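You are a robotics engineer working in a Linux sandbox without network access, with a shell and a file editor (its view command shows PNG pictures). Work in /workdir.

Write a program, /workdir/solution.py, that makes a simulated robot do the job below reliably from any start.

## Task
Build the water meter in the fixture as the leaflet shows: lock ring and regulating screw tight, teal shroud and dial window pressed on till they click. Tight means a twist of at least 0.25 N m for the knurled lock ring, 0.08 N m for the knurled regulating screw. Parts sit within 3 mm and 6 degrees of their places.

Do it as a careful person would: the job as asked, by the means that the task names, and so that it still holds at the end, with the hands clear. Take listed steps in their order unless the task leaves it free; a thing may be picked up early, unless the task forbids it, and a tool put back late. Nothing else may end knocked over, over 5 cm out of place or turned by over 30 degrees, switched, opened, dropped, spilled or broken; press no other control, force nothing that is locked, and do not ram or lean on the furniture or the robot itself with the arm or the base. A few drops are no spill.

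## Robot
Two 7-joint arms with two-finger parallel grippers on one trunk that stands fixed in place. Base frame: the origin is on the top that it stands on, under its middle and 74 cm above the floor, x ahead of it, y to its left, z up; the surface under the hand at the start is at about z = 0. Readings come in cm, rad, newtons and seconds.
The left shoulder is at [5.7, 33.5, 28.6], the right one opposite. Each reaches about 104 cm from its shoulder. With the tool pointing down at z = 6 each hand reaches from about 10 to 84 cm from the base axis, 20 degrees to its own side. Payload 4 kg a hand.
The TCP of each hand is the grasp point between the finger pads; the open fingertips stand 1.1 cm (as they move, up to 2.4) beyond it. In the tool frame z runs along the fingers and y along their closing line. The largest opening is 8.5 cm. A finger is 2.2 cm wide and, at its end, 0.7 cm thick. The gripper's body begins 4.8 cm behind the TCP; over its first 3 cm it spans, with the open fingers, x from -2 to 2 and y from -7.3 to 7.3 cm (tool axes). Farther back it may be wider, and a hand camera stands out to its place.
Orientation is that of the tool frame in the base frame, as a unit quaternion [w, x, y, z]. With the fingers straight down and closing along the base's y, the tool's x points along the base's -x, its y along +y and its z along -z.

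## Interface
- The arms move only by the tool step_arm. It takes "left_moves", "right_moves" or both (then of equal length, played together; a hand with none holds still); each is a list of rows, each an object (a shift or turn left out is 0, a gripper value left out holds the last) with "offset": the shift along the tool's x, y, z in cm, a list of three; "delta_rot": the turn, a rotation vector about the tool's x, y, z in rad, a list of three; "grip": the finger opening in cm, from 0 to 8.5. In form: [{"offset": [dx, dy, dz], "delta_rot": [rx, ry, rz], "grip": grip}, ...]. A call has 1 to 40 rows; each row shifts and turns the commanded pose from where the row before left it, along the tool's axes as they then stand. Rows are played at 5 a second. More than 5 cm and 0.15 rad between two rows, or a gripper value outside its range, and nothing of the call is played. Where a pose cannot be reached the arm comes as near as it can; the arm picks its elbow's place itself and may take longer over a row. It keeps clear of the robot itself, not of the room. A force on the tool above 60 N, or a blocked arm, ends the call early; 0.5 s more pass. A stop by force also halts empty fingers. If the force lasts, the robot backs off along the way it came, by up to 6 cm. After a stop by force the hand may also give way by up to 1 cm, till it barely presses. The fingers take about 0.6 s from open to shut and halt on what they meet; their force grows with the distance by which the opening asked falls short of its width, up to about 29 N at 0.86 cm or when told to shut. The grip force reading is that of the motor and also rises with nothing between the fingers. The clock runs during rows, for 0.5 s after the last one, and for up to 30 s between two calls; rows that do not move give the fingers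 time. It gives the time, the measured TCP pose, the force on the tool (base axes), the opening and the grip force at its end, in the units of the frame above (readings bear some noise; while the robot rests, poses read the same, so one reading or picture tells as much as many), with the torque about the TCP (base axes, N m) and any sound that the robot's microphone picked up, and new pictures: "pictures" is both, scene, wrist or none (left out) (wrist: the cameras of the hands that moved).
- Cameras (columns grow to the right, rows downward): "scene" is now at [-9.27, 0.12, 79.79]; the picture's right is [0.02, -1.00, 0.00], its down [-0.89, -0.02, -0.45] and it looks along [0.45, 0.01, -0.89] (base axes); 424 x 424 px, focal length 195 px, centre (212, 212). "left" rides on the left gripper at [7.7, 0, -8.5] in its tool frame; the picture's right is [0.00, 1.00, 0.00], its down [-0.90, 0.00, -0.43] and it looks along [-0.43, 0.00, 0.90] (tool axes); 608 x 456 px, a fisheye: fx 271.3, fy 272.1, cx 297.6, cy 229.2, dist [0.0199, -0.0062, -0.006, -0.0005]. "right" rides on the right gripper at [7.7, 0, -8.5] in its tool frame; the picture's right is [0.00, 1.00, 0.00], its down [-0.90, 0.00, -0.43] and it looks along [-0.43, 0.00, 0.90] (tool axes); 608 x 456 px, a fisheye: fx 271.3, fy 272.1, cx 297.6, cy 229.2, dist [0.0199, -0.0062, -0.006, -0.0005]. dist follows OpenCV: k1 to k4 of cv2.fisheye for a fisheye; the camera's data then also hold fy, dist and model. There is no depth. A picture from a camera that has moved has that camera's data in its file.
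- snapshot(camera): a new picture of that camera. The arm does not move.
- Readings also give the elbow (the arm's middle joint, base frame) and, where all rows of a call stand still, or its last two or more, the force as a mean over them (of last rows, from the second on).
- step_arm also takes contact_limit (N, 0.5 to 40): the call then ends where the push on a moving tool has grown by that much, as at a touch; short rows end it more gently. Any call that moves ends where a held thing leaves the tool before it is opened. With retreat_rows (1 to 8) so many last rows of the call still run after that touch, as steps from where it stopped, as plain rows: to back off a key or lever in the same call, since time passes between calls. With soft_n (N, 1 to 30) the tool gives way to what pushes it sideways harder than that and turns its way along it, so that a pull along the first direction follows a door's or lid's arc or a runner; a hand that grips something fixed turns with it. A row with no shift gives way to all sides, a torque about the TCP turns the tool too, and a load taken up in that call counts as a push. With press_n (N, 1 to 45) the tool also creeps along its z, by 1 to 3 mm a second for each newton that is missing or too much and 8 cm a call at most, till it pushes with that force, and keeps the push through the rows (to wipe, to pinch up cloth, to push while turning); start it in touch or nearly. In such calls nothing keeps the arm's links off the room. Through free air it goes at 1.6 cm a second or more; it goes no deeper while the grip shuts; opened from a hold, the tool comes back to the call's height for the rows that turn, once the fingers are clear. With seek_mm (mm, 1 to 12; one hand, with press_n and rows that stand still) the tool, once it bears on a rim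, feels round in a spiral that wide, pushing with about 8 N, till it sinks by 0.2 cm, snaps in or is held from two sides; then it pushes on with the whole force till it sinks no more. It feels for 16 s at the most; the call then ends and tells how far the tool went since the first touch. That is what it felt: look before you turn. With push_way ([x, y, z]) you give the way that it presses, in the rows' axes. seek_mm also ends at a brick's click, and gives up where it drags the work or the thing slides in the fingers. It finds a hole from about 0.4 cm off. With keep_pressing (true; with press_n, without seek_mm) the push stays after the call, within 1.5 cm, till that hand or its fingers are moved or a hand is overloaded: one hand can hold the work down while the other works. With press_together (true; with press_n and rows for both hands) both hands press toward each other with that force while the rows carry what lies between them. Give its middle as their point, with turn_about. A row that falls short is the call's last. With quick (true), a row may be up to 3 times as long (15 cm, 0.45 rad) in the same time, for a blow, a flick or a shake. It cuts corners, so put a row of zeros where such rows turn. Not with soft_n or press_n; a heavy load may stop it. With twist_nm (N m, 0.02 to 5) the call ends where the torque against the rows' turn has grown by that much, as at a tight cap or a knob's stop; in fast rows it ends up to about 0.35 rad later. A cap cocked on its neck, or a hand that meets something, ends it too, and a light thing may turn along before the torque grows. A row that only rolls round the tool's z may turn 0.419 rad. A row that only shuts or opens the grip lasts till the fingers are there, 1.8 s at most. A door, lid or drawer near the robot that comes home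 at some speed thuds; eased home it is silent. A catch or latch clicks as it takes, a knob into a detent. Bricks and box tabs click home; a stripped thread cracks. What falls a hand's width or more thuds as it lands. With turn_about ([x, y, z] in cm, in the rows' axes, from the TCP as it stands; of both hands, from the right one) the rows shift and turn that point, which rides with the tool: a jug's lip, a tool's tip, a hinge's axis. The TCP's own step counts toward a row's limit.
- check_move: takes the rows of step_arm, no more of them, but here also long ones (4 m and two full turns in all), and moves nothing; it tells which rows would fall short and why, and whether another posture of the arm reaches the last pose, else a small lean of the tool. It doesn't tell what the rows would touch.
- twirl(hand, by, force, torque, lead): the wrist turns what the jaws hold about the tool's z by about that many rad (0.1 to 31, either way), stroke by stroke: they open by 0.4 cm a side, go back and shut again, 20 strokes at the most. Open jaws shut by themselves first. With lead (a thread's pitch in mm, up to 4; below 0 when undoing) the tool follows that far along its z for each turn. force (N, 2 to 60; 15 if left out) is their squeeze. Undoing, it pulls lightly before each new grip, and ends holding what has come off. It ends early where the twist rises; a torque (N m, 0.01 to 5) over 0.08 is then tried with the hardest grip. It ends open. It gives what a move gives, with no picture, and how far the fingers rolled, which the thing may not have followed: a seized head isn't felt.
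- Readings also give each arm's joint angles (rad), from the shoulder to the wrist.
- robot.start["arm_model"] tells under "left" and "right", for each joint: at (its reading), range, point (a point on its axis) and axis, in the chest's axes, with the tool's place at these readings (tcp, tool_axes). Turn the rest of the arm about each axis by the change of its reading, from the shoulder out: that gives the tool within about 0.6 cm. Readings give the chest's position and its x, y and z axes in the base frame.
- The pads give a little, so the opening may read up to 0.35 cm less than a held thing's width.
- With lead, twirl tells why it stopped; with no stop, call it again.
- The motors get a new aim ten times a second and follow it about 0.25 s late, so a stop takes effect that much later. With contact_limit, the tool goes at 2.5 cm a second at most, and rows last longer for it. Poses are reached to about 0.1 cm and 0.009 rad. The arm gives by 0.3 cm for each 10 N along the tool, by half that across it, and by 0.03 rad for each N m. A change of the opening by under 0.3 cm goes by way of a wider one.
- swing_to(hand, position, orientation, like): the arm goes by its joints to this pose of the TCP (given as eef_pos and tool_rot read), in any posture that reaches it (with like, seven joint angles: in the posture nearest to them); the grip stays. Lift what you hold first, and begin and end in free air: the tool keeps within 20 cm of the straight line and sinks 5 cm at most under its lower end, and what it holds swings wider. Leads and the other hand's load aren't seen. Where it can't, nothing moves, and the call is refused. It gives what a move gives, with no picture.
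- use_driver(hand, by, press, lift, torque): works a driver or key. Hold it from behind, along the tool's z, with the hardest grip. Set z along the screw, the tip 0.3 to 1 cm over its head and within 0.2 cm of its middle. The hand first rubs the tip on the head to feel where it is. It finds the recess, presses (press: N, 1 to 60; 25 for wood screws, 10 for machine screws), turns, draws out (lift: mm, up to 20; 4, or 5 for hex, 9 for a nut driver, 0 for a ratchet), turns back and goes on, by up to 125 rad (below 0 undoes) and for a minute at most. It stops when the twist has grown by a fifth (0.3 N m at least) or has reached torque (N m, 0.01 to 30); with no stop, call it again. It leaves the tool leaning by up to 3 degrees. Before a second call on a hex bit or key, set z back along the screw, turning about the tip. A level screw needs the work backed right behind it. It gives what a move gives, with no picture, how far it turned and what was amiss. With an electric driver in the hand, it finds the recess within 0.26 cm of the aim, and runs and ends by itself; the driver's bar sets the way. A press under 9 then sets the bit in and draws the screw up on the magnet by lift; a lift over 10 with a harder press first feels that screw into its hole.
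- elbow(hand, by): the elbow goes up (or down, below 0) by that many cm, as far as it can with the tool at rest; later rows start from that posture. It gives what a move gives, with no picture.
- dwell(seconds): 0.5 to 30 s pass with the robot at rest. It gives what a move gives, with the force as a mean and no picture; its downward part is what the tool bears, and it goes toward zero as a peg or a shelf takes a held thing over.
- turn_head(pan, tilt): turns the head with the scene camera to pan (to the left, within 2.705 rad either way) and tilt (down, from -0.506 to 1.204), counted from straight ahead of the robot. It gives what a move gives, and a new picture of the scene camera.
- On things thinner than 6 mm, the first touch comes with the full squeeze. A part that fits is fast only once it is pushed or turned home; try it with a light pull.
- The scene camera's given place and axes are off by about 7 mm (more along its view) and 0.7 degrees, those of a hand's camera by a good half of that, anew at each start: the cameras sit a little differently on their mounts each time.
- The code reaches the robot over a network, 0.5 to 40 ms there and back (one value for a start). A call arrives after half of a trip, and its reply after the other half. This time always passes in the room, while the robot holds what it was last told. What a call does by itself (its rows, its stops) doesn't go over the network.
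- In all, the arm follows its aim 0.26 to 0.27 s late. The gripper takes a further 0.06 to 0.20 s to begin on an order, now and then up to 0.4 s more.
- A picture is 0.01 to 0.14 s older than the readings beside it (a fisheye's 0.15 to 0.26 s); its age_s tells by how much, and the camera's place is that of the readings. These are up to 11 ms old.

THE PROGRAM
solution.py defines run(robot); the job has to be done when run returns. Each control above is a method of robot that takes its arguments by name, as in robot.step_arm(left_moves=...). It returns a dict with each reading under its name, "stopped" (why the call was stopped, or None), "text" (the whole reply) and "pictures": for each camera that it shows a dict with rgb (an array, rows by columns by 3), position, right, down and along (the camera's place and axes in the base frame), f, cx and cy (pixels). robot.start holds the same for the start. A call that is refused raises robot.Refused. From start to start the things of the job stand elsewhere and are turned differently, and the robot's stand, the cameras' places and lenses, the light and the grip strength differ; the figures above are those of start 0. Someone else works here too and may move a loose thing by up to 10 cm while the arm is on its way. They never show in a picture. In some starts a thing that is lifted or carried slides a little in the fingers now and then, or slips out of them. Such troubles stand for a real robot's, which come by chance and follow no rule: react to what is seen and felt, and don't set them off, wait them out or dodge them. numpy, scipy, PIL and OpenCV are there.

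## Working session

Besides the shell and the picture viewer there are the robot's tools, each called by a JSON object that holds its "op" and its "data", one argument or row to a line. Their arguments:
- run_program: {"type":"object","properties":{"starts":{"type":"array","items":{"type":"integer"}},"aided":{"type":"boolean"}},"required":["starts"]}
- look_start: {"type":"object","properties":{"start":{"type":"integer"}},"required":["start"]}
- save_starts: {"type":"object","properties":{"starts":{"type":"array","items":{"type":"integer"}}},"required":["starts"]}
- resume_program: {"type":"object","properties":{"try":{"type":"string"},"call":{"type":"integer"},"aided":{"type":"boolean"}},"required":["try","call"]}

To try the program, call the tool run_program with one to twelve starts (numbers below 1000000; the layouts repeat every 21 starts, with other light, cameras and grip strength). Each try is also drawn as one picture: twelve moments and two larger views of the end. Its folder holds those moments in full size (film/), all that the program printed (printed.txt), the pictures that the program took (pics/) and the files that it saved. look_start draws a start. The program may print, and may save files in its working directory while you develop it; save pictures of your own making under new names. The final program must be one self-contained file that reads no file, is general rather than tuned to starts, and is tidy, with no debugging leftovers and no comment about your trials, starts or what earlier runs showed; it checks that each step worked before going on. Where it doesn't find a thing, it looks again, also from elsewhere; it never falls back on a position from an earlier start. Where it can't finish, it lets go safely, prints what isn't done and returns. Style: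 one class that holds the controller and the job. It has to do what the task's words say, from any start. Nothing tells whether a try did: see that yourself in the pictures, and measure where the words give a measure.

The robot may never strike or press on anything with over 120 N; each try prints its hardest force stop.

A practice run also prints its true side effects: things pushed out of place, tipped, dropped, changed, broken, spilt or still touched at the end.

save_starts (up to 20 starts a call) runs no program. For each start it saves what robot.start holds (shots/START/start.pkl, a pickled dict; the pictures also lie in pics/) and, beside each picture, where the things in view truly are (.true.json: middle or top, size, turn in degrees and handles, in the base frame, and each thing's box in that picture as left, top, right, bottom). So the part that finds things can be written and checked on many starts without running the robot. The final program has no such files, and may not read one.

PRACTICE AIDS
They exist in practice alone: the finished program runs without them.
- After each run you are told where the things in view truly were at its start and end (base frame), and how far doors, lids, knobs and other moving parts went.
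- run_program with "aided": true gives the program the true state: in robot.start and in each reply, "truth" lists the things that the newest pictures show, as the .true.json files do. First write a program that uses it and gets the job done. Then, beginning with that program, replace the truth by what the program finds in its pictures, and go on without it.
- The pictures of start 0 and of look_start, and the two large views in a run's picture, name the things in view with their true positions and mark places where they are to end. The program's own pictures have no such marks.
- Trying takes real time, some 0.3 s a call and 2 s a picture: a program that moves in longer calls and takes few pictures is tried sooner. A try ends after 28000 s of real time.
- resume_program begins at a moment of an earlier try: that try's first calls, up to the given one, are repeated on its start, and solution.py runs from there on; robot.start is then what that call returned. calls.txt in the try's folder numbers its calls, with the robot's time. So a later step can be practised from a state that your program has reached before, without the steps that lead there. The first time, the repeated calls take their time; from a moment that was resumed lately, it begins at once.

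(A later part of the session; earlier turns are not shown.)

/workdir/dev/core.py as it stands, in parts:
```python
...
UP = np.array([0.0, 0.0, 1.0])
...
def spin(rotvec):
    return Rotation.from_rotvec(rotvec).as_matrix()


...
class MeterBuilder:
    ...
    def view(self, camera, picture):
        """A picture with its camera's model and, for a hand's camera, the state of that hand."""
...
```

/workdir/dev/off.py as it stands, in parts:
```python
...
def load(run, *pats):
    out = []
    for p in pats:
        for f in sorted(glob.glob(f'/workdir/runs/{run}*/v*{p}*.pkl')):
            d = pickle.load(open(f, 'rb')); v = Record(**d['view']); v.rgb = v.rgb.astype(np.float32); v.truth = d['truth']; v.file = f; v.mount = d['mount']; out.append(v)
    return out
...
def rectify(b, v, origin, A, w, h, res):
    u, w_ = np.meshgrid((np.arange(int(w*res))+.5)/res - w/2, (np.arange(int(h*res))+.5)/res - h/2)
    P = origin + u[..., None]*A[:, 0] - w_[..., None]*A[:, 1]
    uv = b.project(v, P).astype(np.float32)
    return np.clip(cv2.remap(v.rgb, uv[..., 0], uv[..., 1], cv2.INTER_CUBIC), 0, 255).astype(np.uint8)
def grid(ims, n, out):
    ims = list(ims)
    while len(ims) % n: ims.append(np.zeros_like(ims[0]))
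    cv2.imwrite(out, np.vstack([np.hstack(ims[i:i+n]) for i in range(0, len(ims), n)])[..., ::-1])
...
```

```bash
cd /workdir; cat dev/dbg.py; cat dev/t9.py; cat dev/off.py; cat dev/show.sh; cat dev/mosaic.py
```

```text
import pickle, glob
np.set_printoptions(precision=2, suppress=True, linewidth=220)
KEY = dict(body='meter body', strainer='strainer', chamber='measuring chamber', impeller='impeller', cover='chamber cover', seal='seal ring', plate='sealing plate', shield='shield ring', lock='lock ring', register='register', shroud='shroud', window='window', screw='screw', leaflet='leaflet')
class Proxy:
    def __init__(self, robot): self._r = robot; self.calls = 0; self.truth = {}; self.start = robot.start; self.Refused = robot.Refused; self.absorb(robot.start)
    def absorb(self, r):
        for t in r.get('truth') or []:
            for k, v in KEY.items():
                if v in t['name']: self.truth[k] = t
    def __getattr__(self, name):
        f = getattr(self._r, name)
        def call(**k):
            self.calls += 1; r = f(**k); self.absorb(r)
            extra = [l for l in r['text'].split('\n') if l and 'joints allow' not in l and not l.startswith(('time', 'left_', 'right_', 'chest', 'head', 'stopped', 'every row'))]
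            if extra and name != 'snapshot': print('   >>', self.calls, name, extra)
            return r
        return call
class Dbg(MeterBuilder):
    count = 0
    def __init__(self, robot):
        super().__init__(Proxy(robot))
    @property
    def truth(self): return self.robot.truth
    def log(self, *words):
        print(f"[{self.now['time']:.0f} #{self.robot.calls}]", *[(round(float(w), 3) if isinstance(w, float) else w[:70] if isinstance(w, str) and w.startswith('stopped') else w) for w in words])
    def look(self, camera, tag=''):
        v = super().look(camera); self.count += 1
        d = dict(vars(v)); d['rgb'] = d['rgb'].astype(np.uint8)
        pickle.dump(dict(view=d, mount=self.mount, truth=dict(self.truth), tag=tag), open(f'v{self.count:03d}_{tag}.pkl', 'wb'))
        return v
    def checkpoint(self, tag):
        d = {k: v for k, v in vars(self).items() if k not in ('robot', 'now')}
        pickle.dump((d, self.robot.calls, self.robot.truth, {k: v for k, v in self.robot.start.items() if k != 'pictures'}), open(f'state_{tag}.pkl', 'wb'))
        print('CHECKPOINT', tag, self.robot.calls)
    def restore(self, run, tag):
        d, self.robot.calls, self.robot.truth, self.robot.start = pickle.load(open(glob.glob(f'/workdir/runs/{run}*/state_{tag}.pkl')[0], 'rb'))
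        vars(self).update(d)
class T(Dbg):
    def setup(self):
        b = self
        b.fixture = (np.array([27.5, 5, 0.]), spin(-np.pi / 2 * UP))
        t = b.truth['leaflet']; A = spin(np.radians(t['yaw']) * UP)
        b.leaflet = (np.array([*t['centre'][:2], 0]) - 9.65 * A[:, 1], A)
        b.fix = {}
    def refresh(self, names):
        for k in names:
            t = self.truth[k]
            self.loose[k] = (np.array([*t['centre'][:2], t['foot_top_z'][0] if k in ('seal', 'screw') else 0.]), spin(np.radians(t['yaw']) * UP))
    def cal(self, hand):
        b = self; b.take_over(hand); views = []
        F = b.fixture; d = F[0] - b.shoulder(hand); az = np.arctan2(d[1], d[0]); sd = 1 if hand == 'right' else -1
        for roll, lean, z in [(-50, 0, 15), (0, -20, 8), (0, 0, 8), (-60, 15, 9), (-120, 0, 8)]:
            b.travel(hand, (F[0] + z * UP, pointing_down(az + sd * np.radians(roll), np.radians(lean))), below=1)
            views.append(b.look(hand, 'cal'))
        b.fix[hand], share = b.calibrate(hand, views, F)
        print(hand, b.fix[hand][0], share)
    def pick(self, name, force=0):
        b = self; part = PARTS[name]; pose = b.loose[name]
        G = b.grasps(name, pose); print(name, [(round(float(c), 2), h, round(np.degrees(wrap(y))), round(np.degrees(l))) for c, h, y, l in G[:4]])
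        if name == 'seal': G = [g for g in G if abs(np.cos(g[2])) < 0.2] if False else [g for g in G if abs(np.sin(g[2])) > 0.95]
        _, hand, yaw, lean = G[0]
        b.take_over(hand); b.active = hand
        p, R = b.grasp_pose(name, pose, yaw, lean)
        b.grip(hand, 8.5)
        b.travel(hand, (p + HOVER * UP, R))
        pose, share = b.fit_round([b.look(hand, name + '_above')], name, pose, (.5, .5, 0, 0, 0, 0))
        print(name, 'fit', pose[0], share, b.truth[name]['centre'])
        p, R = b.grasp_pose(name, pose, yaw, lean)
        b.grip(hand, part.width + 1.2)
        b.go(hand, (p + 0.6 * UP, R), stride=1.5)
        b.move(hand, (p, R), stride=0.3, contact_limit=5)
        b.trim(hand, (p, R), within=0.05)
        b.grip(hand, part.width - force if force else 0)
        pose, share = b.fit_round([b.look(hand, name + '_grip')], name, pose, (.5, .5, 0, 0, 0, 0))
        p, A = b.pose(hand); off = A.T @ (pose[0] - p)
        print(name, 'width', b.width(hand), b.now[hand + '_grasp_force'], 'in hand', off, share)
        del b.loose[name]
        b.go(hand, (p + 1.5 * UP, R), stride=0.5)
        return hand, yaw, lean, off, A.T @ pose[1]
    def bring(self, name, held, yaw2, spot=0.0):
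        b = self; part = PARTS[name]; hand, yaw, lean, off, rel = held
        R2 = pointing_down(yaw2, lean); goal = b.fixture[0] + b.fixture[1][:, 0] * spot
        def at(z): return (goal + z * UP - R2 @ off, R2)
        b.travel(hand, at(max(b.tower, 4.6) + 2.5), below=off[2], stride=3)
        v = b.look(hand, name + '_hover')
        p, A = b.pose(hand)
        q, share = b.fit_round([v], name, (p + A @ off, A @ rel), (.5, .5, .3, .1, .1, 0))
        print(name, 'in hand now', A.T @ (q[0] - p), np.degrees(tilt_of(q[1])), share, 'w', b.width(hand))
        return at
    def lower(self, name, held, at, entry, z):
        b = self; hand, off = held[0], held[3]
        b.go(hand, at(entry + 1.5), stride=2)
        for k, nudge in enumerate([(0, 0), (0, 0), (.08, 0), (-.08, 0), (0, .08), (0, -.08)]):
            def an(z): return at(z)[0] + (*nudge, 0), at(z)[1]
            b.move(hand, an(entry + 0.3), stride=0.4, contact_limit=6)
            b.trim(hand, an(entry + 0.3), within=0.05, tries=3)
            b.move(hand, an(z - 0.6), stride=0.1, contact_limit=3)
            p, A = b.pose(hand); print(name, 'part at', p + A @ off - b.fixture[0], 'tips', p[2] - tip_reach(b.width(hand)), b.now[hand + '_force'])
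            if (p + A @ off)[2] < entry - 0.2: break
        b.look(hand, name + '_down')
    def leave(self, name, hand):
        b = self; p, R = b.aim[hand]
        b.move(hand, (p + 0.06 * UP, R))
        b.grip(hand, b.width(hand) + 0.5)
        b.go(hand, (p + 3 * UP, R), stride=1)
        b.grip(hand, 8.5)
        b.go(hand, (p * [1, 1, 0] + (b.tower + 6) * UP - 4 * R[:, 0] * [1, 1, 0], R))
        b.look(hand, name + '_done')
        print(name, 'TRUTH', b.truth[name]['centre'], b.truth[name]['foot_top_z'], b.truth[name]['tilt'], b.truth[name]['yaw'])
        b.checkpoint(name)
import sys, pickle, glob, numpy as np, cv2
sys.path.insert(0, '/workdir/dev')
from core import *
np.set_printoptions(precision=3, suppress=True, linewidth=200)
def load(run, *pats):
    out = []
    for p in pats:
        for f in sorted(glob.glob(f'/workdir/runs/{run}*/v*{p}*.pkl')):
            d = pickle.load(open(f, 'rb')); v = Record(**d['view']); v.rgb = v.rgb.astype(np.float32); v.truth = d['truth']; v.file = f; v.mount = d['mount']; out.append(v)
    return out
def builder(view):
    b = MeterBuilder.__new__(MeterBuilder); b.mount = view.mount; return b
def rectify(b, v, origin, A, w, h, res):
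    u, w_ = np.meshgrid((np.arange(int(w*res))+.5)/res - w/2, (np.arange(int(h*res))+.5)/res - h/2)
    P = origin + u[..., None]*A[:, 0] - w_[..., None]*A[:, 1]
    uv = b.project(v, P).astype(np.float32)
    return np.clip(cv2.remap(v.rgb, uv[..., 0], uv[..., 1], cv2.INTER_CUBIC), 0, 255).astype(np.uint8)
def grid(ims, n, out):
    ims = list(ims)
    while len(ims) % n: ims.append(np.zeros_like(ims[0]))
    cv2.imwrite(out, np.vstack([np.hstack(ims[i:i+n]) for i in range(0, len(ims), n)])[..., ::-1])
def zoom(b, v, centre, half, size=480, points=None):
    c = b.project(v, centre); k = size / 2 / half
    M = np.array([[k, 0, size / 2 - k * c[0]], [0, k, size / 2 - k * c[1]]])
    im = np.clip(cv2.warpAffine(v.rgb, M, (size, size), flags=cv2.INTER_CUBIC), 0, 255).astype(np.uint8)
    if points is not None:
        for q in b.project(v, points): cv2.circle(im, tuple(np.round((M @ [*q, 1]) * 4).astype(int)), 5, (255, 0, 255), -1, cv2.LINE_AA, 2)
    cv2.putText(im, v.file.split('/')[-1][:-4], (5, 20), 0, .6, (255, 255, 0), 2)
    return im
R=${1:-$(ls -d /workdir/runs/* | tail -1)}; grep -v "None$" $R/printed.txt | cut -c1-${2:-200}
import sys, pickle, glob, numpy as np, cv2
# usage: mosaic.py out run pattern1 pattern2 ... ; crops around the tool axis
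out, run = sys.argv[1], sys.argv[2]
fs = []
for p in sys.argv[3:]:
    fs += sorted(glob.glob(f'/workdir/runs/{run}*/v*{p}*.pkl'))
ims = []
for f in fs:
    d = pickle.load(open(f, 'rb')); im = d['view']['rgb'].copy()
    if im.shape[1] == 608: im = cv2.resize(im[130:370, 160:440], None, fx=2, fy=2, interpolation=cv2.INTER_CUBIC)
    else: im = cv2.resize(im, (560, 480))
    cv2.putText(im, f.split('/')[-1][:-4], (5, 20), 0, .6, (255, 255, 0), 2); ims.append(im)
n = 3 if len(ims) > 4 else 2
while len(ims) % n: ims.append(np.zeros_like(ims[0]))
cv2.imwrite(out, np.vstack([np.hstack(ims[i:i+n]) for i in range(0, len(ims), n)])[..., ::-1])
```

```bash
cd /workdir; cat layouts.txt | head -80; for i in 1 2 3 4 5 6 7; do echo "--- r$i"; cat dev/r$i.py; done; ls runs; ls shots
```

```text
== 0 [47.51, 26.36, 34.8] [48.56, -24.44, 30.32] [0.0, -0.01, 28.57] [0.017, 1.1] [0.0, 0.0, 1.0, 0.001] [0.001, 0.0, 1.0, 0.0]
    brass meter body [22.0, 31.8, 1.8] [17.0, 6.1, 3.6] -113.0 [0.0, 3.6]
    blue strainer ring [35.0, 18.9, 0.9] [4.4, 4.4, 1.8] -53.0 [0.0, 1.8]
    black measuring chamber [34.9, 26.6, 0.9] [3.8, 3.8, 1.8] -83.0 [0.0, 1.8]
    white impeller [35.3, 34.0, 1.4] [3.0, 2.7, 2.8] -101.0 [0.0, 2.8]
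    orange chamber cover [42.7, 17.8, 0.7] [3.8, 3.8, 1.4] -93.0 [0.0, 1.5]
    red seal ring [41.9, 33.7, 1.0] [5.2, 5.2, 0.3] -99.0 [0.8, 1.1]
    brass sealing plate [19.2, -11.2, 0.7] [5.2, 5.2, 1.3] -78.0 [0.0, 1.3]
    steel shield ring [22.2, -22.2, 0.5] [4.1, 4.1, 1.0] -79.0 [0.0, 1.0]
    dial register [37.7, -4.0, 1.6] [5.1, 5.1, 3.2] -96.0 [0.0, 3.2]
    knurled lock ring [33.4, -31.2, 1.1] [6.0, 6.0, 2.1] -78.0 [0.0, 2.1]
    teal shroud [30.9, -12.1, 1.4] [6.0, 6.0, 2.8] -93.0 [0.0, 2.8]
    white dial window [49.2, -12.0, 0.7] [5.8, 5.8, 1.3] -64.0 [0.0, 1.3]
    knurled regulating screw [42.0, -24.0, 1.8] [1.7, 1.7, 1.7] -90.0 [0.9, 2.6]
    leaflet [57.7, 18.2, 13.3] [42.0, 19.3, 26.5] -91.0 [0.0, 26.5]
== 1 [49.08, 23.36, 30.84] [43.04, -16.2, 29.01] [0.0, -0.01, 28.58] [0.093, 1.201] [0.0, -0.001, 1.0, 0.0] [0.0, 0.0, 1.0, 0.0]
    brass meter body [19.3, 30.9, 1.8] [17.0, 6.1, 3.6] -68.0 [0.0, 3.6]
    blue strainer ring [36.6, 19.6, 0.9] [4.4, 4.4, 1.8] -113.0 [0.0, 1.8]
    black measuring chamber [30.0, 26.1, 0.9] [3.8, 3.8, 1.8] -100.0 [0.0, 1.8]
    white impeller [35.9, 28.3, 1.4] [3.0, 2.7, 2.8] -100.0 [0.0, 2.8]
    orange chamber cover [43.5, 24.1, 0.7] [3.8, 3.8, 1.4] -66.0 [0.0, 1.5]
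    red seal ring [42.5, 34.5, 1.0] [5.2, 5.2, 0.3] -111.0 [0.8, 1.1]
    brass sealing plate [25.2, -11.9, 0.7] [5.2, 5.2, 1.3] -68.0 [0.0, 1.3]
    steel shield ring [16.4, -20.5, 0.5] [4.1, 4.1, 1.0] -81.0 [0.0, 1.0]
    dial register [37.2, -4.1, 1.6] [5.1, 5.1, 3.2] -116.0 [0.0, 3.2]
    knurled lock ring [30.4, -32.3, 1.1] [6.0, 6.0, 2.1] -57.0 [0.0, 2.1]
    teal shroud [25.1, -21.0, 1.4] [6.0, 6.0, 2.8] -81.0 [0.0, 2.8]
    white dial window [43.1, -16.5, 0.7] [5.8, 5.8, 1.3] -90.0 [0.0, 1.3]
    knurled regulating screw [42.0, -24.0, 1.8] [1.7, 1.7, 1.7] -90.0 [0.9, 2.6]
    leaflet [58.5, -3.3, 13.3] [42.0, 19.3, 26.5] -93.0 [0.0, 26.5]
== 2 [44.34, 12.18, 27.71] [47.22, -26.92, 24.67] [-0.0, -0.0, 28.59] [-0.072, 1.201] [0.0, 0.0, 1.0, 0.0] [0.0, 0.0, 1.0, 0.0]
    brass meter body [19.3, 25.0, 1.8] [17.0, 6.1, 3.6] -103.0 [0.0, 3.6]
    blue strainer ring [28.3, 14.6, 0.9] [4.4, 4.4, 1.8] -87.0 [0.0, 1.8]
    black measuring chamber [29.7, 22.1, 0.9] [3.8, 3.8, 1.8] -94.0 [0.0, 1.8]
    white impeller [28.8, 30.9, 1.4] [3.0, 2.7, 2.8] -69.0 [0.0, 2.8]
    orange chamber cover [35.1, 10.7, 0.7] [3.8, 3.8, 1.4] -76.0 [0.0, 1.5]
    red seal ring [38.8, 28.9, 0.8] [5.2, 5.2, 0.3] -90.0 [0.0, 1.7]
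    brass sealing plate [12.6, -11.6, 0.7] [5.2, 5.2, 1.3] -115.0 [0.0, 1.3]
    steel shield ring [19.6, -21.7, 0.5] [4.1, 4.1, 1.0] -82.0 [0.0, 1.0]
    dial register [34.1, -6.6, 1.6] [5.1, 5.1, 3.2] -126.0 [0.0, 3.2]
    knurled lock ring [8.1, -20.9, 1.1] [6.0, 6.0, 2.1] -97.0 [0.0, 2.1]
    teal shroud [25.2, -29.2, 1.4] [6.0, 6.0, 2.8] -94.0 [0.0, 2.8]
    white dial window [28.4, -16.1, 0.7] [5.8, 5.8, 1.3] -63.0 [0.0, 1.3]
    knurled regulating screw [37.0, -29.0, 1.8] [1.7, 1.7, 1.7] -90.0 [0.9, 2.6]
    leaflet [52.0, 2.9, 13.3] [42.0, 19.3, 26.5] -90.0 [0.0, 26.5]
== 3 [43.22, 15.66, 30.67] [44.13, -12.9, 30.18] [0.0, 0.02, 28.56] [0.126, 1.157] [0.0, -0.001, 1.0, 0.0] [0.0, 0.0, 1.0, 0.0]
    brass meter body [21.9, 27.8, 1.8] [17.0, 6.1, 3.6] -58.0 [0.0, 3.6]
    blue strainer ring [45.4, 8.3, 0.9] [4.4, 4.4, 1.8] -74.0 [0.0, 1.8]
    black measuring chamber [33.5, 26.8, 0.9] [3.8, 3.8, 1.8] -95.0 [0.0, 1.8]
    white impeller [45.6, 27.7, 1.4] [3.0, 2.7, 2.8] -111.0 [0.0, 2.8]
    orange chamber cover [43.8, 19.4, 0.7] [3.8, 3.8, 1.4] -67.0 [0.0, 1.5]
    red seal ring [41.3, 38.0, 0.6] [5.2, 5.2, 0.3] -86.0 [-0.2, 1.4]
    brass sealing plate [15.1, -1.9, 0.7] [5.2, 5.2, 1.3] -99.0 [0.0, 1.3]
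    steel shield ring [16.0, -19.4, 0.5] [4.1, 4.1, 1.0] -83.0 [0.0, 1.0]
    dial register [36.6, -5.1, 1.6] [5.1, 5.1, 3.2] -93.0 [0.0, 3.2]
    knurled lock ring [25.2, -31.5, 1.1] [6.0, 6.0, 2.1] -54.0 [0.0, 2.1]
    teal shroud [31.9, -19.7, 1.4] [6.0, 6.0, 2.8] -51.0 [0.0, 2.8]
    white dial window [44.4, -5.8, 0.7] [5.8, 5.8, 1.3] -103.0 [0.0, 1.3]
    knurled regulating screw [42.0, -24.0, 1.8] [1.7, 1.7, 1.7] -90.0 [0.9, 2.6]
    leaflet [61.1, 1.3, 13.3] [42.0, 19.3, 26.5] -93.0 [0.0, 26.5]
== 4 [41.99, 18.71, 28.71] [40.74, -21.38, 34.4] [-0.01, 0.0, 28.58] [0.176, 1.176] [0.0, 0.0, 1.0, 0.0] [0.0, 0.0, 1.0, 0.0]
    brass meter body [22.4, 29.1, 1.8] [17.0, 6.1, 3.6] -53.0 [0.0, 3.6]
    blue strainer ring [35.4, 15.7, 0.9] [4.4, 4.4, 1.8] -75.0 [0.0, 1.8]
    black measuring chamber [35.4, 28.6, 0.9] [3.8, 3.8, 1.8] -112.0 [0.0, 1.8]
    white impeller [42.2, 24.5, 1.4] [3.0, 2.7, 2.8] -103.0 [0.0, 2.8]
    orange chamber cover [42.1, 11.7, 0.7] [3.8, 3.8, 1.4] -81.0 [0.0, 1.5]
    red seal ring [41.8, 38.6, 0.6] [5.2, 5.2, 0.3] -96.0 [-0.1, 1.3]
    brass sealing plate [23.4, -10.6, 0.7] [5.2, 5.2, 1.3] -114.0 [0.0, 1.3]
    steel shield ring [16.0, -13.9, 0.5] [4.1, 4.1, 1.0] -96.0 [0.0, 1.0]
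    dial register [31.9, -12.0, 1.6] [5.1, 5.1, 3.2] -83.0 [0.0, 3.2]
    knurled lock ring [29.8, -29.1, 1.1] [6.0, 6.0, 2.1] -116.0 [0.0, 2.1]
    teal shroud [32.6, -20.1, 1.4] [6.0, 6.0, 2.8] -83.0 [0.0, 2.8]
    white dial window [39.8, -10.6, 0.7] [5.8, 5.8, 1.3] -83.0 [0.0, 1.3]
    knurled regulating screw [42.0, -24.0, 1.8] [1.7, 1.7, 1.7] -90.0 [0.9, 2.6]
    leaflet [59.1, 5.4, 13.3] [42.0, 19.3, 26.5] -99.0 [0.0, 26.5]
== 5 [54.31, 2.09, 27.97] [42.15, -34.33, 27.32] [-0.01, 0.0, 28.55] [-0.12, 1.201] [0.0, -0.001, 1.0, 0.0] [0.001, 0.0, 1.0, 0.0]
    brass meter body [10.3, 10.4, 1.8] [17.0, 6.1, 3.6] -84.0 [0.0, 3.6]
    blue strainer ring [33.6, 7.3, 0.9] [4.4, 4.4, 1.8] -65.0 [0.0, 1.8]
    black measuring chamber [18.6, 10.0, 0.9] [3.8, 3.8, 1.8] -117.0 [0.0, 1.8]
    white impeller [23.0, 30.5, 1.4] [3.0, 2.7, 2.8] -52.0 [0.0, 2.8]
--- r1
def run(robot):
    b = T(robot); b.setup(); b.refresh(PARTS)
    for h in ('left', 'right'): b.cal(h)
    b.fixture = ((b.fix['left'][0] + b.fix['right'][0]) / 2 * (1, 1, 0), b.fix['left'][1]); b.checkpoint('cal')
    h = b.pick('body')
    at = b.bring('body', h, rotvec(b.fixture[1])[2] + h[1] - np.radians(-113))
    b.lower('body', h, at, 3.2, 1.0); b.tower = 4.6; b.leave('body', h[0])
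    for name, entry in (('strainer', 3.3), ('chamber', 3.3), ('impeller', 3.3), ('cover', 4.4), ('seal', 4.9), ('plate', 4.7), ('shield', 5.0)):
        h = b.pick(name, 0.4 if name == 'seal' else 0)
        at = b.bring(name, h, -0.5 if h[0] == 'left' else 0.5)
        b.lower(name, h, at, entry, PARTS[name].seat); b.leave(name, h[0])
--- r2
def run(robot):
    b = T(robot); b.restore('013', 'shield'); b.tower = 5.0
    name = 'lock'
    h = b.pick(name); hand = h[0]
    at = b.bring(name, h, -0.5 if h[0] == 'left' else 0.5)
    b.lower(name, h, at, 5.0, 4.0)
    b.checkpoint('lockdown')
    for i in range(3):
        b.now = b.robot.twirl(hand=hand, by=12.0, force=20, torque=0.35, lead=1.5)
        b.aim[hand] = b.pose(hand)
        b.log('twirl', b.now['stopped'], b.pose(hand)[0], b.width(hand), b.now[hand + '_wrist_torque'], b.now[hand + '_force'])
        print(b.now['text'])
        b.look(hand, 'twirl'); print(b.truth['lock'])
        if 'twist' in b.now['text']: break
    b.tower = 6.2
    b.leave(name, hand)
--- r3
def torque_test(b, hand, name, n, step):
    b.grip(hand, 0)
    for i in range(n):
        b.play(hand, [{'delta_rot': [0, 0, step]}, {}, {}])
        b.robot.snapshot(camera=hand)
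        print('  roll', round((i + 1) * step, 3), b.now[hand + '_wrist_torque'], b.now[hand + '_force'], b.truth[name]['yaw'], b.truth['body']['yaw'], rotvec(b.pose(hand)[1] @ pointing_down(0).T))
    b.aim[hand] = b.pose(hand)
def run(robot):
    b = T(robot); b.restore('014', 'lock'); b.tower = 6.1
    b.fixture = (np.array([27.5, 4.9, 0]), b.fixture[1])
    b.travel('right', (np.array([27.5, 4.9, 11]), pointing_down(0.5)))
    for name, entry, seat, top in (('register', 6.1, 5.0, 8.3), ('shroud', 8.0, 5.0, 8.9), ('window', 8.9, 8.0, 9.8)):
        h = b.pick(name); hand = h[0]
        at = b.bring(name, h, -0.5 if h[0] == 'left' else 0.5)
        b.lower(name, h, at, max(entry, b.tower) + 0.3, seat)
        b.checkpoint(name + 'down')
        if name != 'register':
            for f in (5, 10, 15, 20, 25, 30):
                b.play(hand, [{}] * 5, press_n=f)
                p, A = b.pose(hand); b.robot.snapshot(camera=hand)
                b.log('press', f, p + A @ h[3], b.now[hand + '_force'], b.truth[name]['foot_top_z'], b.truth[name]['tilt'])
                if 'click' in b.now['text']: break
            b.aim[hand] = b.pose(hand)
        b.tower = top
        b.leave(name, hand)
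--- r4
def st(b, hand, h, name, tag):
    p, A = b.pose(hand); t = b.now['text']; r = b.robot.dwell(seconds=0.5)
    b.log(tag, p + A @ h[3], b.now[hand + '_force'], r[hand + '_force'], r.get(hand + '_mean force'))
def run(robot):
    b = T(robot); b.restore('015', 'register')
    for name, entry, seat, top in (('shroud', 8.4, 6.1, 8.9), ('window', 9.0, 8.6, 9.9)):
        h = b.pick(name); hand = h[0]
        at = b.bring(name, h, -0.5 if h[0] == 'left' else 0.5)
        b.move(hand, at(entry + 0.4), stride=0.5, contact_limit=5); b.trim(hand, at(entry + 0.4))
        b.move(hand, at(seat + 0.6), stride=0.15, contact_limit=4)
        b.checkpoint(name + 'near')
        for i in range(14):
            b.play(hand, [{'offset': [0, 0, 0.08]}]); st(b, hand, h, name, 'down')
            if b.now[hand + '_force'][2] > 14: break
        b.look(hand, name + '_down'); print(b.truth[name])
        for i in range(16):
            b.play(hand, [{'offset': [0, 0, -0.08]}]); st(b, hand, h, name, 'up')
            if 'pop' in b.now['text'] or b.now[hand + '_force'][2] < -14: break
        for i in range(16):
            b.play(hand, [{'offset': [0, 0, 0.08]}]); st(b, hand, h, name, 'down')
            if b.now[hand + '_force'][2] > 12: break
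        while b.now[hand + '_force'][2] > 2:
            b.play(hand, [{'offset': [0, 0, -0.08]}]); st(b, hand, h, name, 'relieve')
        b.aim[hand] = b.pose(hand)
        b.tower = top
        b.leave(name, hand)
--- r5
PARTS['boss'] = Record(rings=[(0.48, 0.85, 3.6, 4.33)], radius=0.85)
def press_top(b, hand, top):
    c = np.array([27.47, 4.87, 0]); R = pointing_down(0.5)
    b.grip(hand, 4.6); z = top + tip_reach(4.6)
    b.travel(hand, (c + (z + 2) * UP, R)); b.go(hand, (c + (z + 0.4) * UP, R)); b.trim(hand, (c + (z + 0.4) * UP, R))
    b.move(hand, (c + (z - 0.7) * UP, R), stride=0.08, contact_limit=10)
    b.log('pressed', b.pose(hand)[0][2] - tip_reach(b.width(hand)), b.now[hand + '_force'], list(b.now))
    b.go(hand, (c + (z + 3) * UP, R), stride=0.5)
def run(robot):
    b = T(robot); b.restore('016', 'window'); name = 'screw'
    press_top(b, 'right', 9.8); press_top(b, 'right', 9.8)
    h = b.pick(name); hand, off = h[0], h[3]
    R2 = pointing_down(np.pi / 2) if 0 else pointing_down(-np.pi / 2)
    print([b.strain(hand, (np.array([27.5, 11, 8]), pointing_down(y))) for y in np.radians([-130, -90, -50, 50, 90, 130])])
    spot = np.array([27.5, 11.0, 0]); yaw = np.pi / 2; R2 = pointing_down(yaw)
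    def at(z): return (spot + z * UP - R2 @ off, R2)
    b.travel(hand, at(12), below=off[2]); b.go(hand, at(7), stride=1.5)
    v = b.look(hand, 'screw_hover')
    q, s = b.fit_round([v], 'boss', (spot, np.eye(3)), (.3, .3, 0, 0, 0, 0), reaches=(6, 4, 2.5, 1.5)); print('boss', q[0], s); spot = q[0]
    b.lower(name, h, at, 4.45, 3.8)
    b.checkpoint('screwdown')
    for i in range(22):
        p = b.aim[hand][0]; z = b.pose(hand)[0][2]
        b.grip(hand, 2.4); b.go(hand, (p, pointing_down(yaw + 0.6))); b.trim(hand, (p, pointing_down(yaw + 0.6)), within=0.05, tries=2); b.grip(hand, 0)
        b.play(hand, [{'delta_rot': [0, 0, 0.1], 'offset': [0, 0, 0.002]}] * 12, twist_nm=0.12)
        r = b.now; b.aim[hand] = (p - 0.024 * UP, b.pose(hand)[1] if r['stopped'] else pointing_down(yaw - 0.6))
        b.robot.snapshot(camera='scene' if i % 2 else hand)
        b.log('stroke', i, b.pose(hand)[0], r[hand + '_force'], r[hand + '_wrist_torque'], r['stopped'], b.truth['screw'])
        if r['stopped']: break
    b.look(hand, 'screw_tight'); b.checkpoint('screwtight')
--- r6
PARTS['boss'] = Record(rings=[(0.48, 0.85, 3.6, 4.3)], radius=0.85)
def run(robot):
    b = T(robot); b.restore('016', 'window'); name = 'screw'
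    for k in range(3):
        h = b.pick(name); hand, off = h[0], h[3]
        spot = np.array([27.5, 11.0, 0]); yaw = -np.pi / 2; R2 = pointing_down(yaw)
        def at(z): return (spot + z * UP - R2 @ off, R2)
        try:
            b.travel(hand, at(12), below=off[2]); b.go(hand, at(6), stride=1.5); break
        except RuntimeError as e:
            b.look(hand, 'lost'); print('LOST', b.truth['screw']); b.refresh(['screw'])
    v = b.look(hand, 'screw_hover')
    q, s = b.fit_round([v], 'boss', (spot, np.eye(3)), (.3, .3, 0, 0, 0, 0), reaches=(6, 4, 2.5, 1.5)); print('boss', q[0], s); spot = q[0]
    b.lower(name, h, at, 4.45, 3.8)
    b.checkpoint('screwdown')
    b.grip(hand, 2.4); b.go(hand, (b.aim[hand][0], pointing_down(yaw + 0.6)))
    for i in range(40):
        t = b.now['time']; y0 = rotvec(b.pose(hand)[1] @ pointing_down(0).T)[2]
        b.now = b.robot.twirl(hand=hand, by=1.2, force=25, torque=0.13, lead=1.0); r = b.now; b.aim[hand] = b.pose(hand)
        if i % 4 == 0 or r['stopped']: b.robot.snapshot(camera=hand)
        b.log('twirl', r['time'] - t, y0, rotvec(b.pose(hand)[1] @ pointing_down(0).T)[2], b.pose(hand)[0], b.width(hand), r['stopped'], b.truth['screw']['yaw'], b.truth['screw']['foot_top_z'])
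        b.go(hand, (b.aim[hand][0], pointing_down(yaw + 0.6)))
        if r['stopped']: break
    b.checkpoint('tight')
    b.grip(hand, 0)
    for i in range(16):
        b.play(hand, [{'delta_rot': [0, 0, 0.015]}]); r = b.robot.dwell(seconds=1.0)
        b.robot.snapshot(camera=hand)
        print('  roll', i, b.now[hand + '_wrist_torque'], r[hand + '_wrist_torque'], r[hand + '_force'], b.truth['screw']['yaw'], b.truth['body']['yaw'], rotvec(b.pose(hand)[1] @ pointing_down(0).T)[2].round(3))
    print(r['text'])
--- r7
def run(robot):
    b = T(robot); b.restore('013', 'cal'); b.log = lambda *a: None; b.tower = 0
    for name in ('screw', 'shroud', 'lock', 'register', 'window', 'impeller', 'strainer', 'cover'):
        home = b.loose[name][0].copy(); legs = 0
        while legs < 10:
            h = b.pick(name); hand, off = h[0], h[3]; R = b.aim[hand][1]; lost = False
            s = 1 if hand == 'left' else -1
            while legs < 10:
                legs += 1
                goal = (np.array([45, -3., 12]) if legs % 2 else np.array([36, s * 40., 10])) if name not in ('impeller', 'strainer', 'cover') else (np.array([40, 8., 12]) if legs % 2 else np.array([32, 45., 10]))
                st = b.move(hand, (goal, R), stride=3)
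                p, A = b.pose(hand); w = b.width(hand); b.look(hand, name); t = b.truth[name]
                print(' ', name, legs, f"t={b.now['time']:.0f}", 'rel', A.T @ (np.array(t['centre']) - p), 'tilt', t['tilt'], 'w', w, t['centre'] if st else '', t['foot_top_z'] if st else '', p if st else '', (st or '')[:60])
                if st: lost = True; break
            if lost:
                b.grip(hand, 8.5); b.refresh([name])
                if t['tilt'] > 5: del b.loose[name]; break
            else:
                b.go(hand, (home * [1, 1, 0] + 10 * UP - R @ off * [1, 1, 0], R)); b.move(hand, (home + 0.1 * UP - R @ off, R), stride=0.5, contact_limit=5)
                b.grip(hand, PARTS[name].width + 1); b.move(hand, (b.aim[hand][0] + 8 * UP, R)); b.loose[name] = (home, np.eye(3))
003_start0
004_start0
005_start19
006_start0
007_start0
008_start0
009_start0
010_start0
011_start0
012_start0
013_start0
014_start0
015_start0
016_start0
017_start0
018_start0
019_start0
020_start0
021_start0
0
1
10
11
12
13
14
15
16
17
18
19
2
20
3
4
5
6
7
8
9
```

View /workdir/start0/pics/000_scene.png

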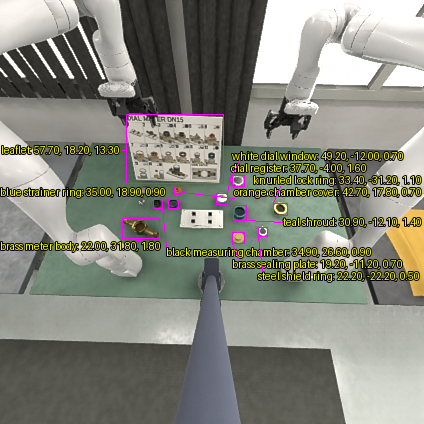

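```bash
cd /workdir; cat > dev/sc.py <<'EOF'
import sys; sys.path.insert(0,'/workdir/dev')
from off import *
class FakeRobot:
    def __init__(s, start): s.start = start
def start_builder(n):
    st = pickle.load(open(f'/workdir/shots/{n}/start.pkl','rb'))
    b = MeterBuilder(FakeRobot(st))
    return b, b.view('scene', st['pictures']['scene'])
if __name__ == '__main__':
    ims = []
    for n in (0, 5, 13, 19):
        b, v = start_builder(n)
        A = spin(-np.pi/2*UP)
        ims.append(rectify(b, v, np.array([45, 0, .5]), A, 130, 100, 5))
    grid(ims, 2, '/tmp/a.png')
EOF
python3 dev/sc.py; grep -A15 -E "== (13|14|16|17|19) " layouts.txt | cut -c1-110
```

```text
== 13 [36.72, 8.07, 33.45] [47.06, -27.21, 27.79] [-0.0, 0.01, 28.57] [-0.314, 0.976] [0.0, 0.0, 1.0, 0.0] [0.
    brass meter body [27.1, -21.0, 1.8] [17.0, 6.1, 3.6] -38.0 [0.0, 3.6]
    blue strainer ring [35.7, -8.8, 0.9] [4.4, 4.4, 1.8] -21.0 [0.0, 1.8]
    black measuring chamber [25.0, 0.9, 0.9] [3.8, 3.8, 1.8] -2.0 [0.0, 1.8]
    white impeller [23.4, -8.7, 1.4] [3.0, 2.7, 2.8] 21.0 [0.0, 2.8]
    orange chamber cover [41.6, 3.6, 0.7] [3.8, 3.8, 1.4] -16.0 [0.0, 1.5]
    red seal ring [17.3, 4.4, 0.6] [5.2, 5.2, 0.3] 6.0 [-0.2, 1.3]
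    brass sealing plate [58.1, -17.4, 0.7] [5.2, 5.2, 1.3] 4.0 [0.0, 1.3]
    steel shield ring [75.8, -9.1, 0.5] [4.1, 4.1, 1.0] 1.0 [0.0, 1.0]
    dial register [66.4, -1.9, 1.6] [5.1, 5.1, 3.2] 9.0 [0.0, 3.2]
    knurled lock ring [76.4, -21.2, 1.1] [6.0, 6.0, 2.1] -15.0 [0.0, 2.1]
    teal shroud [66.3, -10.6, 1.4] [6.0, 6.0, 2.8] 10.0 [0.0, 2.8]
    white dial window [58.6, 4.5, 0.7] [5.8, 5.8, 1.3] -10.0 [0.0, 1.3]
    knurled regulating screw [79.0, 7.0, 1.8] [1.7, 1.7, 1.7] 0.0 [0.9, 2.6]
    leaflet [53.5, 21.6, 13.3] [42.0, 19.3, 26.5] 0.0 [0.0, 26.5]
== 14 [44.38, 11.96, 32.06] [44.59, -31.09, 28.99] [-0.0, -0.01, 28.56] [-0.375, 0.89] [0.0, 0.001, 1.0, -0.00
    brass meter body [38.9, -20.4, 1.8] [17.0, 6.1, 3.6] -39.0 [0.0, 3.6]
    blue strainer ring [35.7, -4.1, 0.9] [4.4, 4.4, 1.8] 11.0 [0.0, 1.8]
    black measuring chamber [23.2, -9.6, 0.9] [3.8, 3.8, 1.8] -24.0 [0.0, 1.8]
    white impeller [18.0, -0.2, 1.4] [3.0, 2.7, 2.8] -11.0 [0.0, 2.8]
    orange chamber cover [35.4, 8.1, 0.7] [3.8, 3.8, 1.4] 7.0 [0.0, 1.5]
    red seal ring [19.6, 7.5, 1.0] [5.2, 5.2, 0.3] -28.0 [0.8, 1.1]
    brass sealing plate [62.2, -18.5, 0.7] [5.2, 5.2, 1.3] 22.0 [0.0, 1.3]
    steel shield ring [75.0, -11.8, 0.5] [4.1, 4.1, 1.0] -13.0 [0.0, 1.0]
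    dial register [66.6, -9.9, 1.6] [5.1, 5.1, 3.2] -29.0 [0.0, 3.2]
    knurled lock ring [84.5, -14.2, 1.1] [6.0, 6.0, 2.1] 17.0 [0.0, 2.1]
    teal shroud [72.0, -1.3, 1.4] [6.0, 6.0, 2.8] -8.0 [0.0, 2.8]
    white dial window [65.2, 6.7, 0.7] [5.8, 5.8, 1.3] 1.0 [0.0, 1.3]
    knurled regulating screw [79.0, 7.0, 1.8] [1.7, 1.7, 1.7] 0.0 [0.9, 2.6]
    leaflet [56.8, 21.9, 13.3] [42.0, 19.3, 26.5] 1.0 [0.0, 26.5]
== 15 [42.94, 16.42, 32.68] [43.42, -15.13, 32.29] [-0.02, 0.02, 28.58] [0.176, 1.176] [0.0, 0.0, 1.0, 0.0] [0
--
== 16 [53.73, 8.25, 28.56] [47.52, -26.4, 32.34] [-0.02, -0.02, 28.57] [-0.093, 0.984] [0.0, 0.0, 1.0, 0.0] [0
    brass meter body [24.2, -16.7, 1.8] [17.0, 6.1, 3.6] 16.0 [0.0, 3.6]
    blue strainer ring [31.5, 2.3, 0.9] [4.4, 4.4, 1.8] -26.0 [0.0, 1.8]
    black measuring chamber [27.5, -7.4, 0.9] [3.8, 3.8, 1.8] 19.0 [0.0, 1.8]
    white impeller [20.6, -0.6, 1.4] [3.0, 2.7, 2.8] 17.0 [0.0, 2.8]
    orange chamber cover [42.9, 5.6, 0.7] [3.8, 3.8, 1.4] -9.0 [0.0, 1.5]
    red seal ring [24.7, 10.2, 0.6] [5.2, 5.2, 0.3] -14.0 [-0.1, 1.2]
    brass sealing plate [66.7, -18.7, 0.7] [5.2, 5.2, 1.3] -13.0 [0.0, 1.3]
    steel shield ring [75.2, -17.1, 0.5] [4.1, 4.1, 1.0] -17.0 [0.0, 1.0]
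    dial register [53.0, 8.0, 1.6] [5.1, 5.1, 3.2] 40.0 [0.0, 3.2]
    knurled lock ring [83.2, -17.8, 1.1] [6.0, 6.0, 2.1] -4.0 [0.0, 2.1]
    teal shroud [66.2, -2.7, 1.4] [6.0, 6.0, 2.8] 9.0 [0.0, 2.8]
    white dial window [67.0, 8.6, 0.7] [5.8, 5.8, 1.3] 27.0 [0.0, 1.3]
    knurled regulating screw [79.0, 7.0, 1.8] [1.7, 1.7, 1.7] 0.0 [0.9, 2.6]
    leaflet [58.2, 24.2, 13.3] [42.0, 19.3, 26.5] 1.0 [0.0, 26.5]
== 17 [44.73, 10.67, 29.31] [48.4, -40.44, 33.54] [-0.0, -0.01, 28.57] [-0.122, 1.065] [0.0, 0.0, 1.0, 0.0] [0
    brass meter body [25.8, -20.7, 1.8] [17.0, 6.1, 3.6] 22.0 [0.0, 3.6]
    blue strainer ring [37.1, -1.9, 0.9] [4.4, 4.4, 1.8] -28.0 [0.0, 1.8]
    black measuring chamber [36.7, -10.7, 0.9] [3.8, 3.8, 1.8] 10.0 [0.0, 1.8]
    white impeller [14.5, -4.4, 1.4] [3.0, 2.7, 2.8] 12.0 [0.0, 2.8]
    orange chamber cover [36.3, 7.4, 0.7] [3.8, 3.8, 1.4] 5.0 [0.0, 1.5]
    red seal ring [24.7, 10.8, 0.6] [5.2, 5.2, 0.3] -9.0 [-0.1, 1.2]
    brass sealing plate [60.4, -19.6, 0.7] [5.2, 5.2, 1.3] 10.0 [0.0, 1.3]
    steel shield ring [66.2, -10.7, 0.5] [4.1, 4.1, 1.0] 11.0 [0.0, 1.0]
    dial register [60.5, 5.5, 1.6] [5.1, 5.1, 3.2] -29.0 [0.0, 3.2]
    knurled lock ring [81.8, -20.8, 1.1] [6.0, 6.0, 2.1] 6.0 [0.0, 2.1]
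    teal shroud [74.0, -7.1, 1.4] [6.0, 6.0, 2.8] 5.0 [0.0, 2.8]
    white dial window [69.2, 7.4, 0.7] [5.8, 5.8, 1.3] -2.0 [0.0, 1.3]
    knurled regulating screw [79.0, 7.0, 1.8] [1.7, 1.7, 1.7] 0.0 [0.9, 2.6]
    leaflet [57.1, 23.8, 13.3] [42.0, 19.3, 26.5] -5.0 [0.0, 26.5]
== 18 [54.32, 1.23, 34.22] [35.13, -29.64, 35.47] [-0.01, 0.01, 28.58] [-0.26, 1.124] [0.0, 0.0, 1.0, 0.0] [0.
--
== 19 [44.68, 10.83, 25.66] [36.93, -27.45, 34.6] [-0.01, -0.01, 28.58] [0.01, 0.925] [0.0, 0.0, 1.0, 0.0] [0.
    brass meter body [24.7, -18.8, 1.8] [17.0, 6.1, 3.6] -5.0 [0.0, 3.6]
    blue strainer ring [34.8, 6.2, 0.9] [4.4, 4.4, 1.8] -3.0 [0.0, 1.8]
    black measuring chamber [27.3, -4.9, 0.9] [3.8, 3.8, 1.8] -3.0 [0.0, 1.8]
    white impeller [16.6, -5.0, 1.4] [3.0, 2.7, 2.8] -8.0 [0.0, 2.8]
    orange chamber cover [43.6, 4.3, 0.7] [3.8, 3.8, 1.4] 29.0 [0.0, 1.5]
    red seal ring [25.1, 5.2, 0.6] [5.2, 5.2, 0.3] 31.0 [-0.2, 1.3]
    brass sealing plate [65.6, -16.6, 0.7] [5.2, 5.2, 1.3] 6.0 [0.0, 1.3]
    steel shield ring [73.5, -14.9, 0.5] [4.1, 4.1, 1.0] 5.0 [0.0, 1.0]
    dial register [54.8, 2.6, 1.6] [5.1, 5.1, 3.2] 3.0 [0.0, 3.2]
    knurled lock ring [87.3, -11.9, 1.1] [6.0, 6.0, 2.1] 26.0 [0.0, 2.1]
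    teal shroud [71.1, -5.0, 1.4] [6.0, 6.0, 2.8] 8.0 [0.0, 2.8]
    white dial window [64.6, 5.6, 0.7] [5.8, 5.8, 1.3] -5.0 [0.0, 1.3]
    knurled regulating screw [79.0, 7.0, 1.8] [1.7, 1.7, 1.7] 0.0 [0.9, 2.6]
    leaflet [58.0, 22.6, 13.3] [42.0, 19.3, 26.5] 0.0 [0.0, 26.5]
== 20 [40.51, 21.68, 28.81] [43.37, -15.29, 35.51] [0.01, -0.0, 28.59] [-0.037, 1.141] [0.0, 0.0, 1.0, 0.0] [0
```

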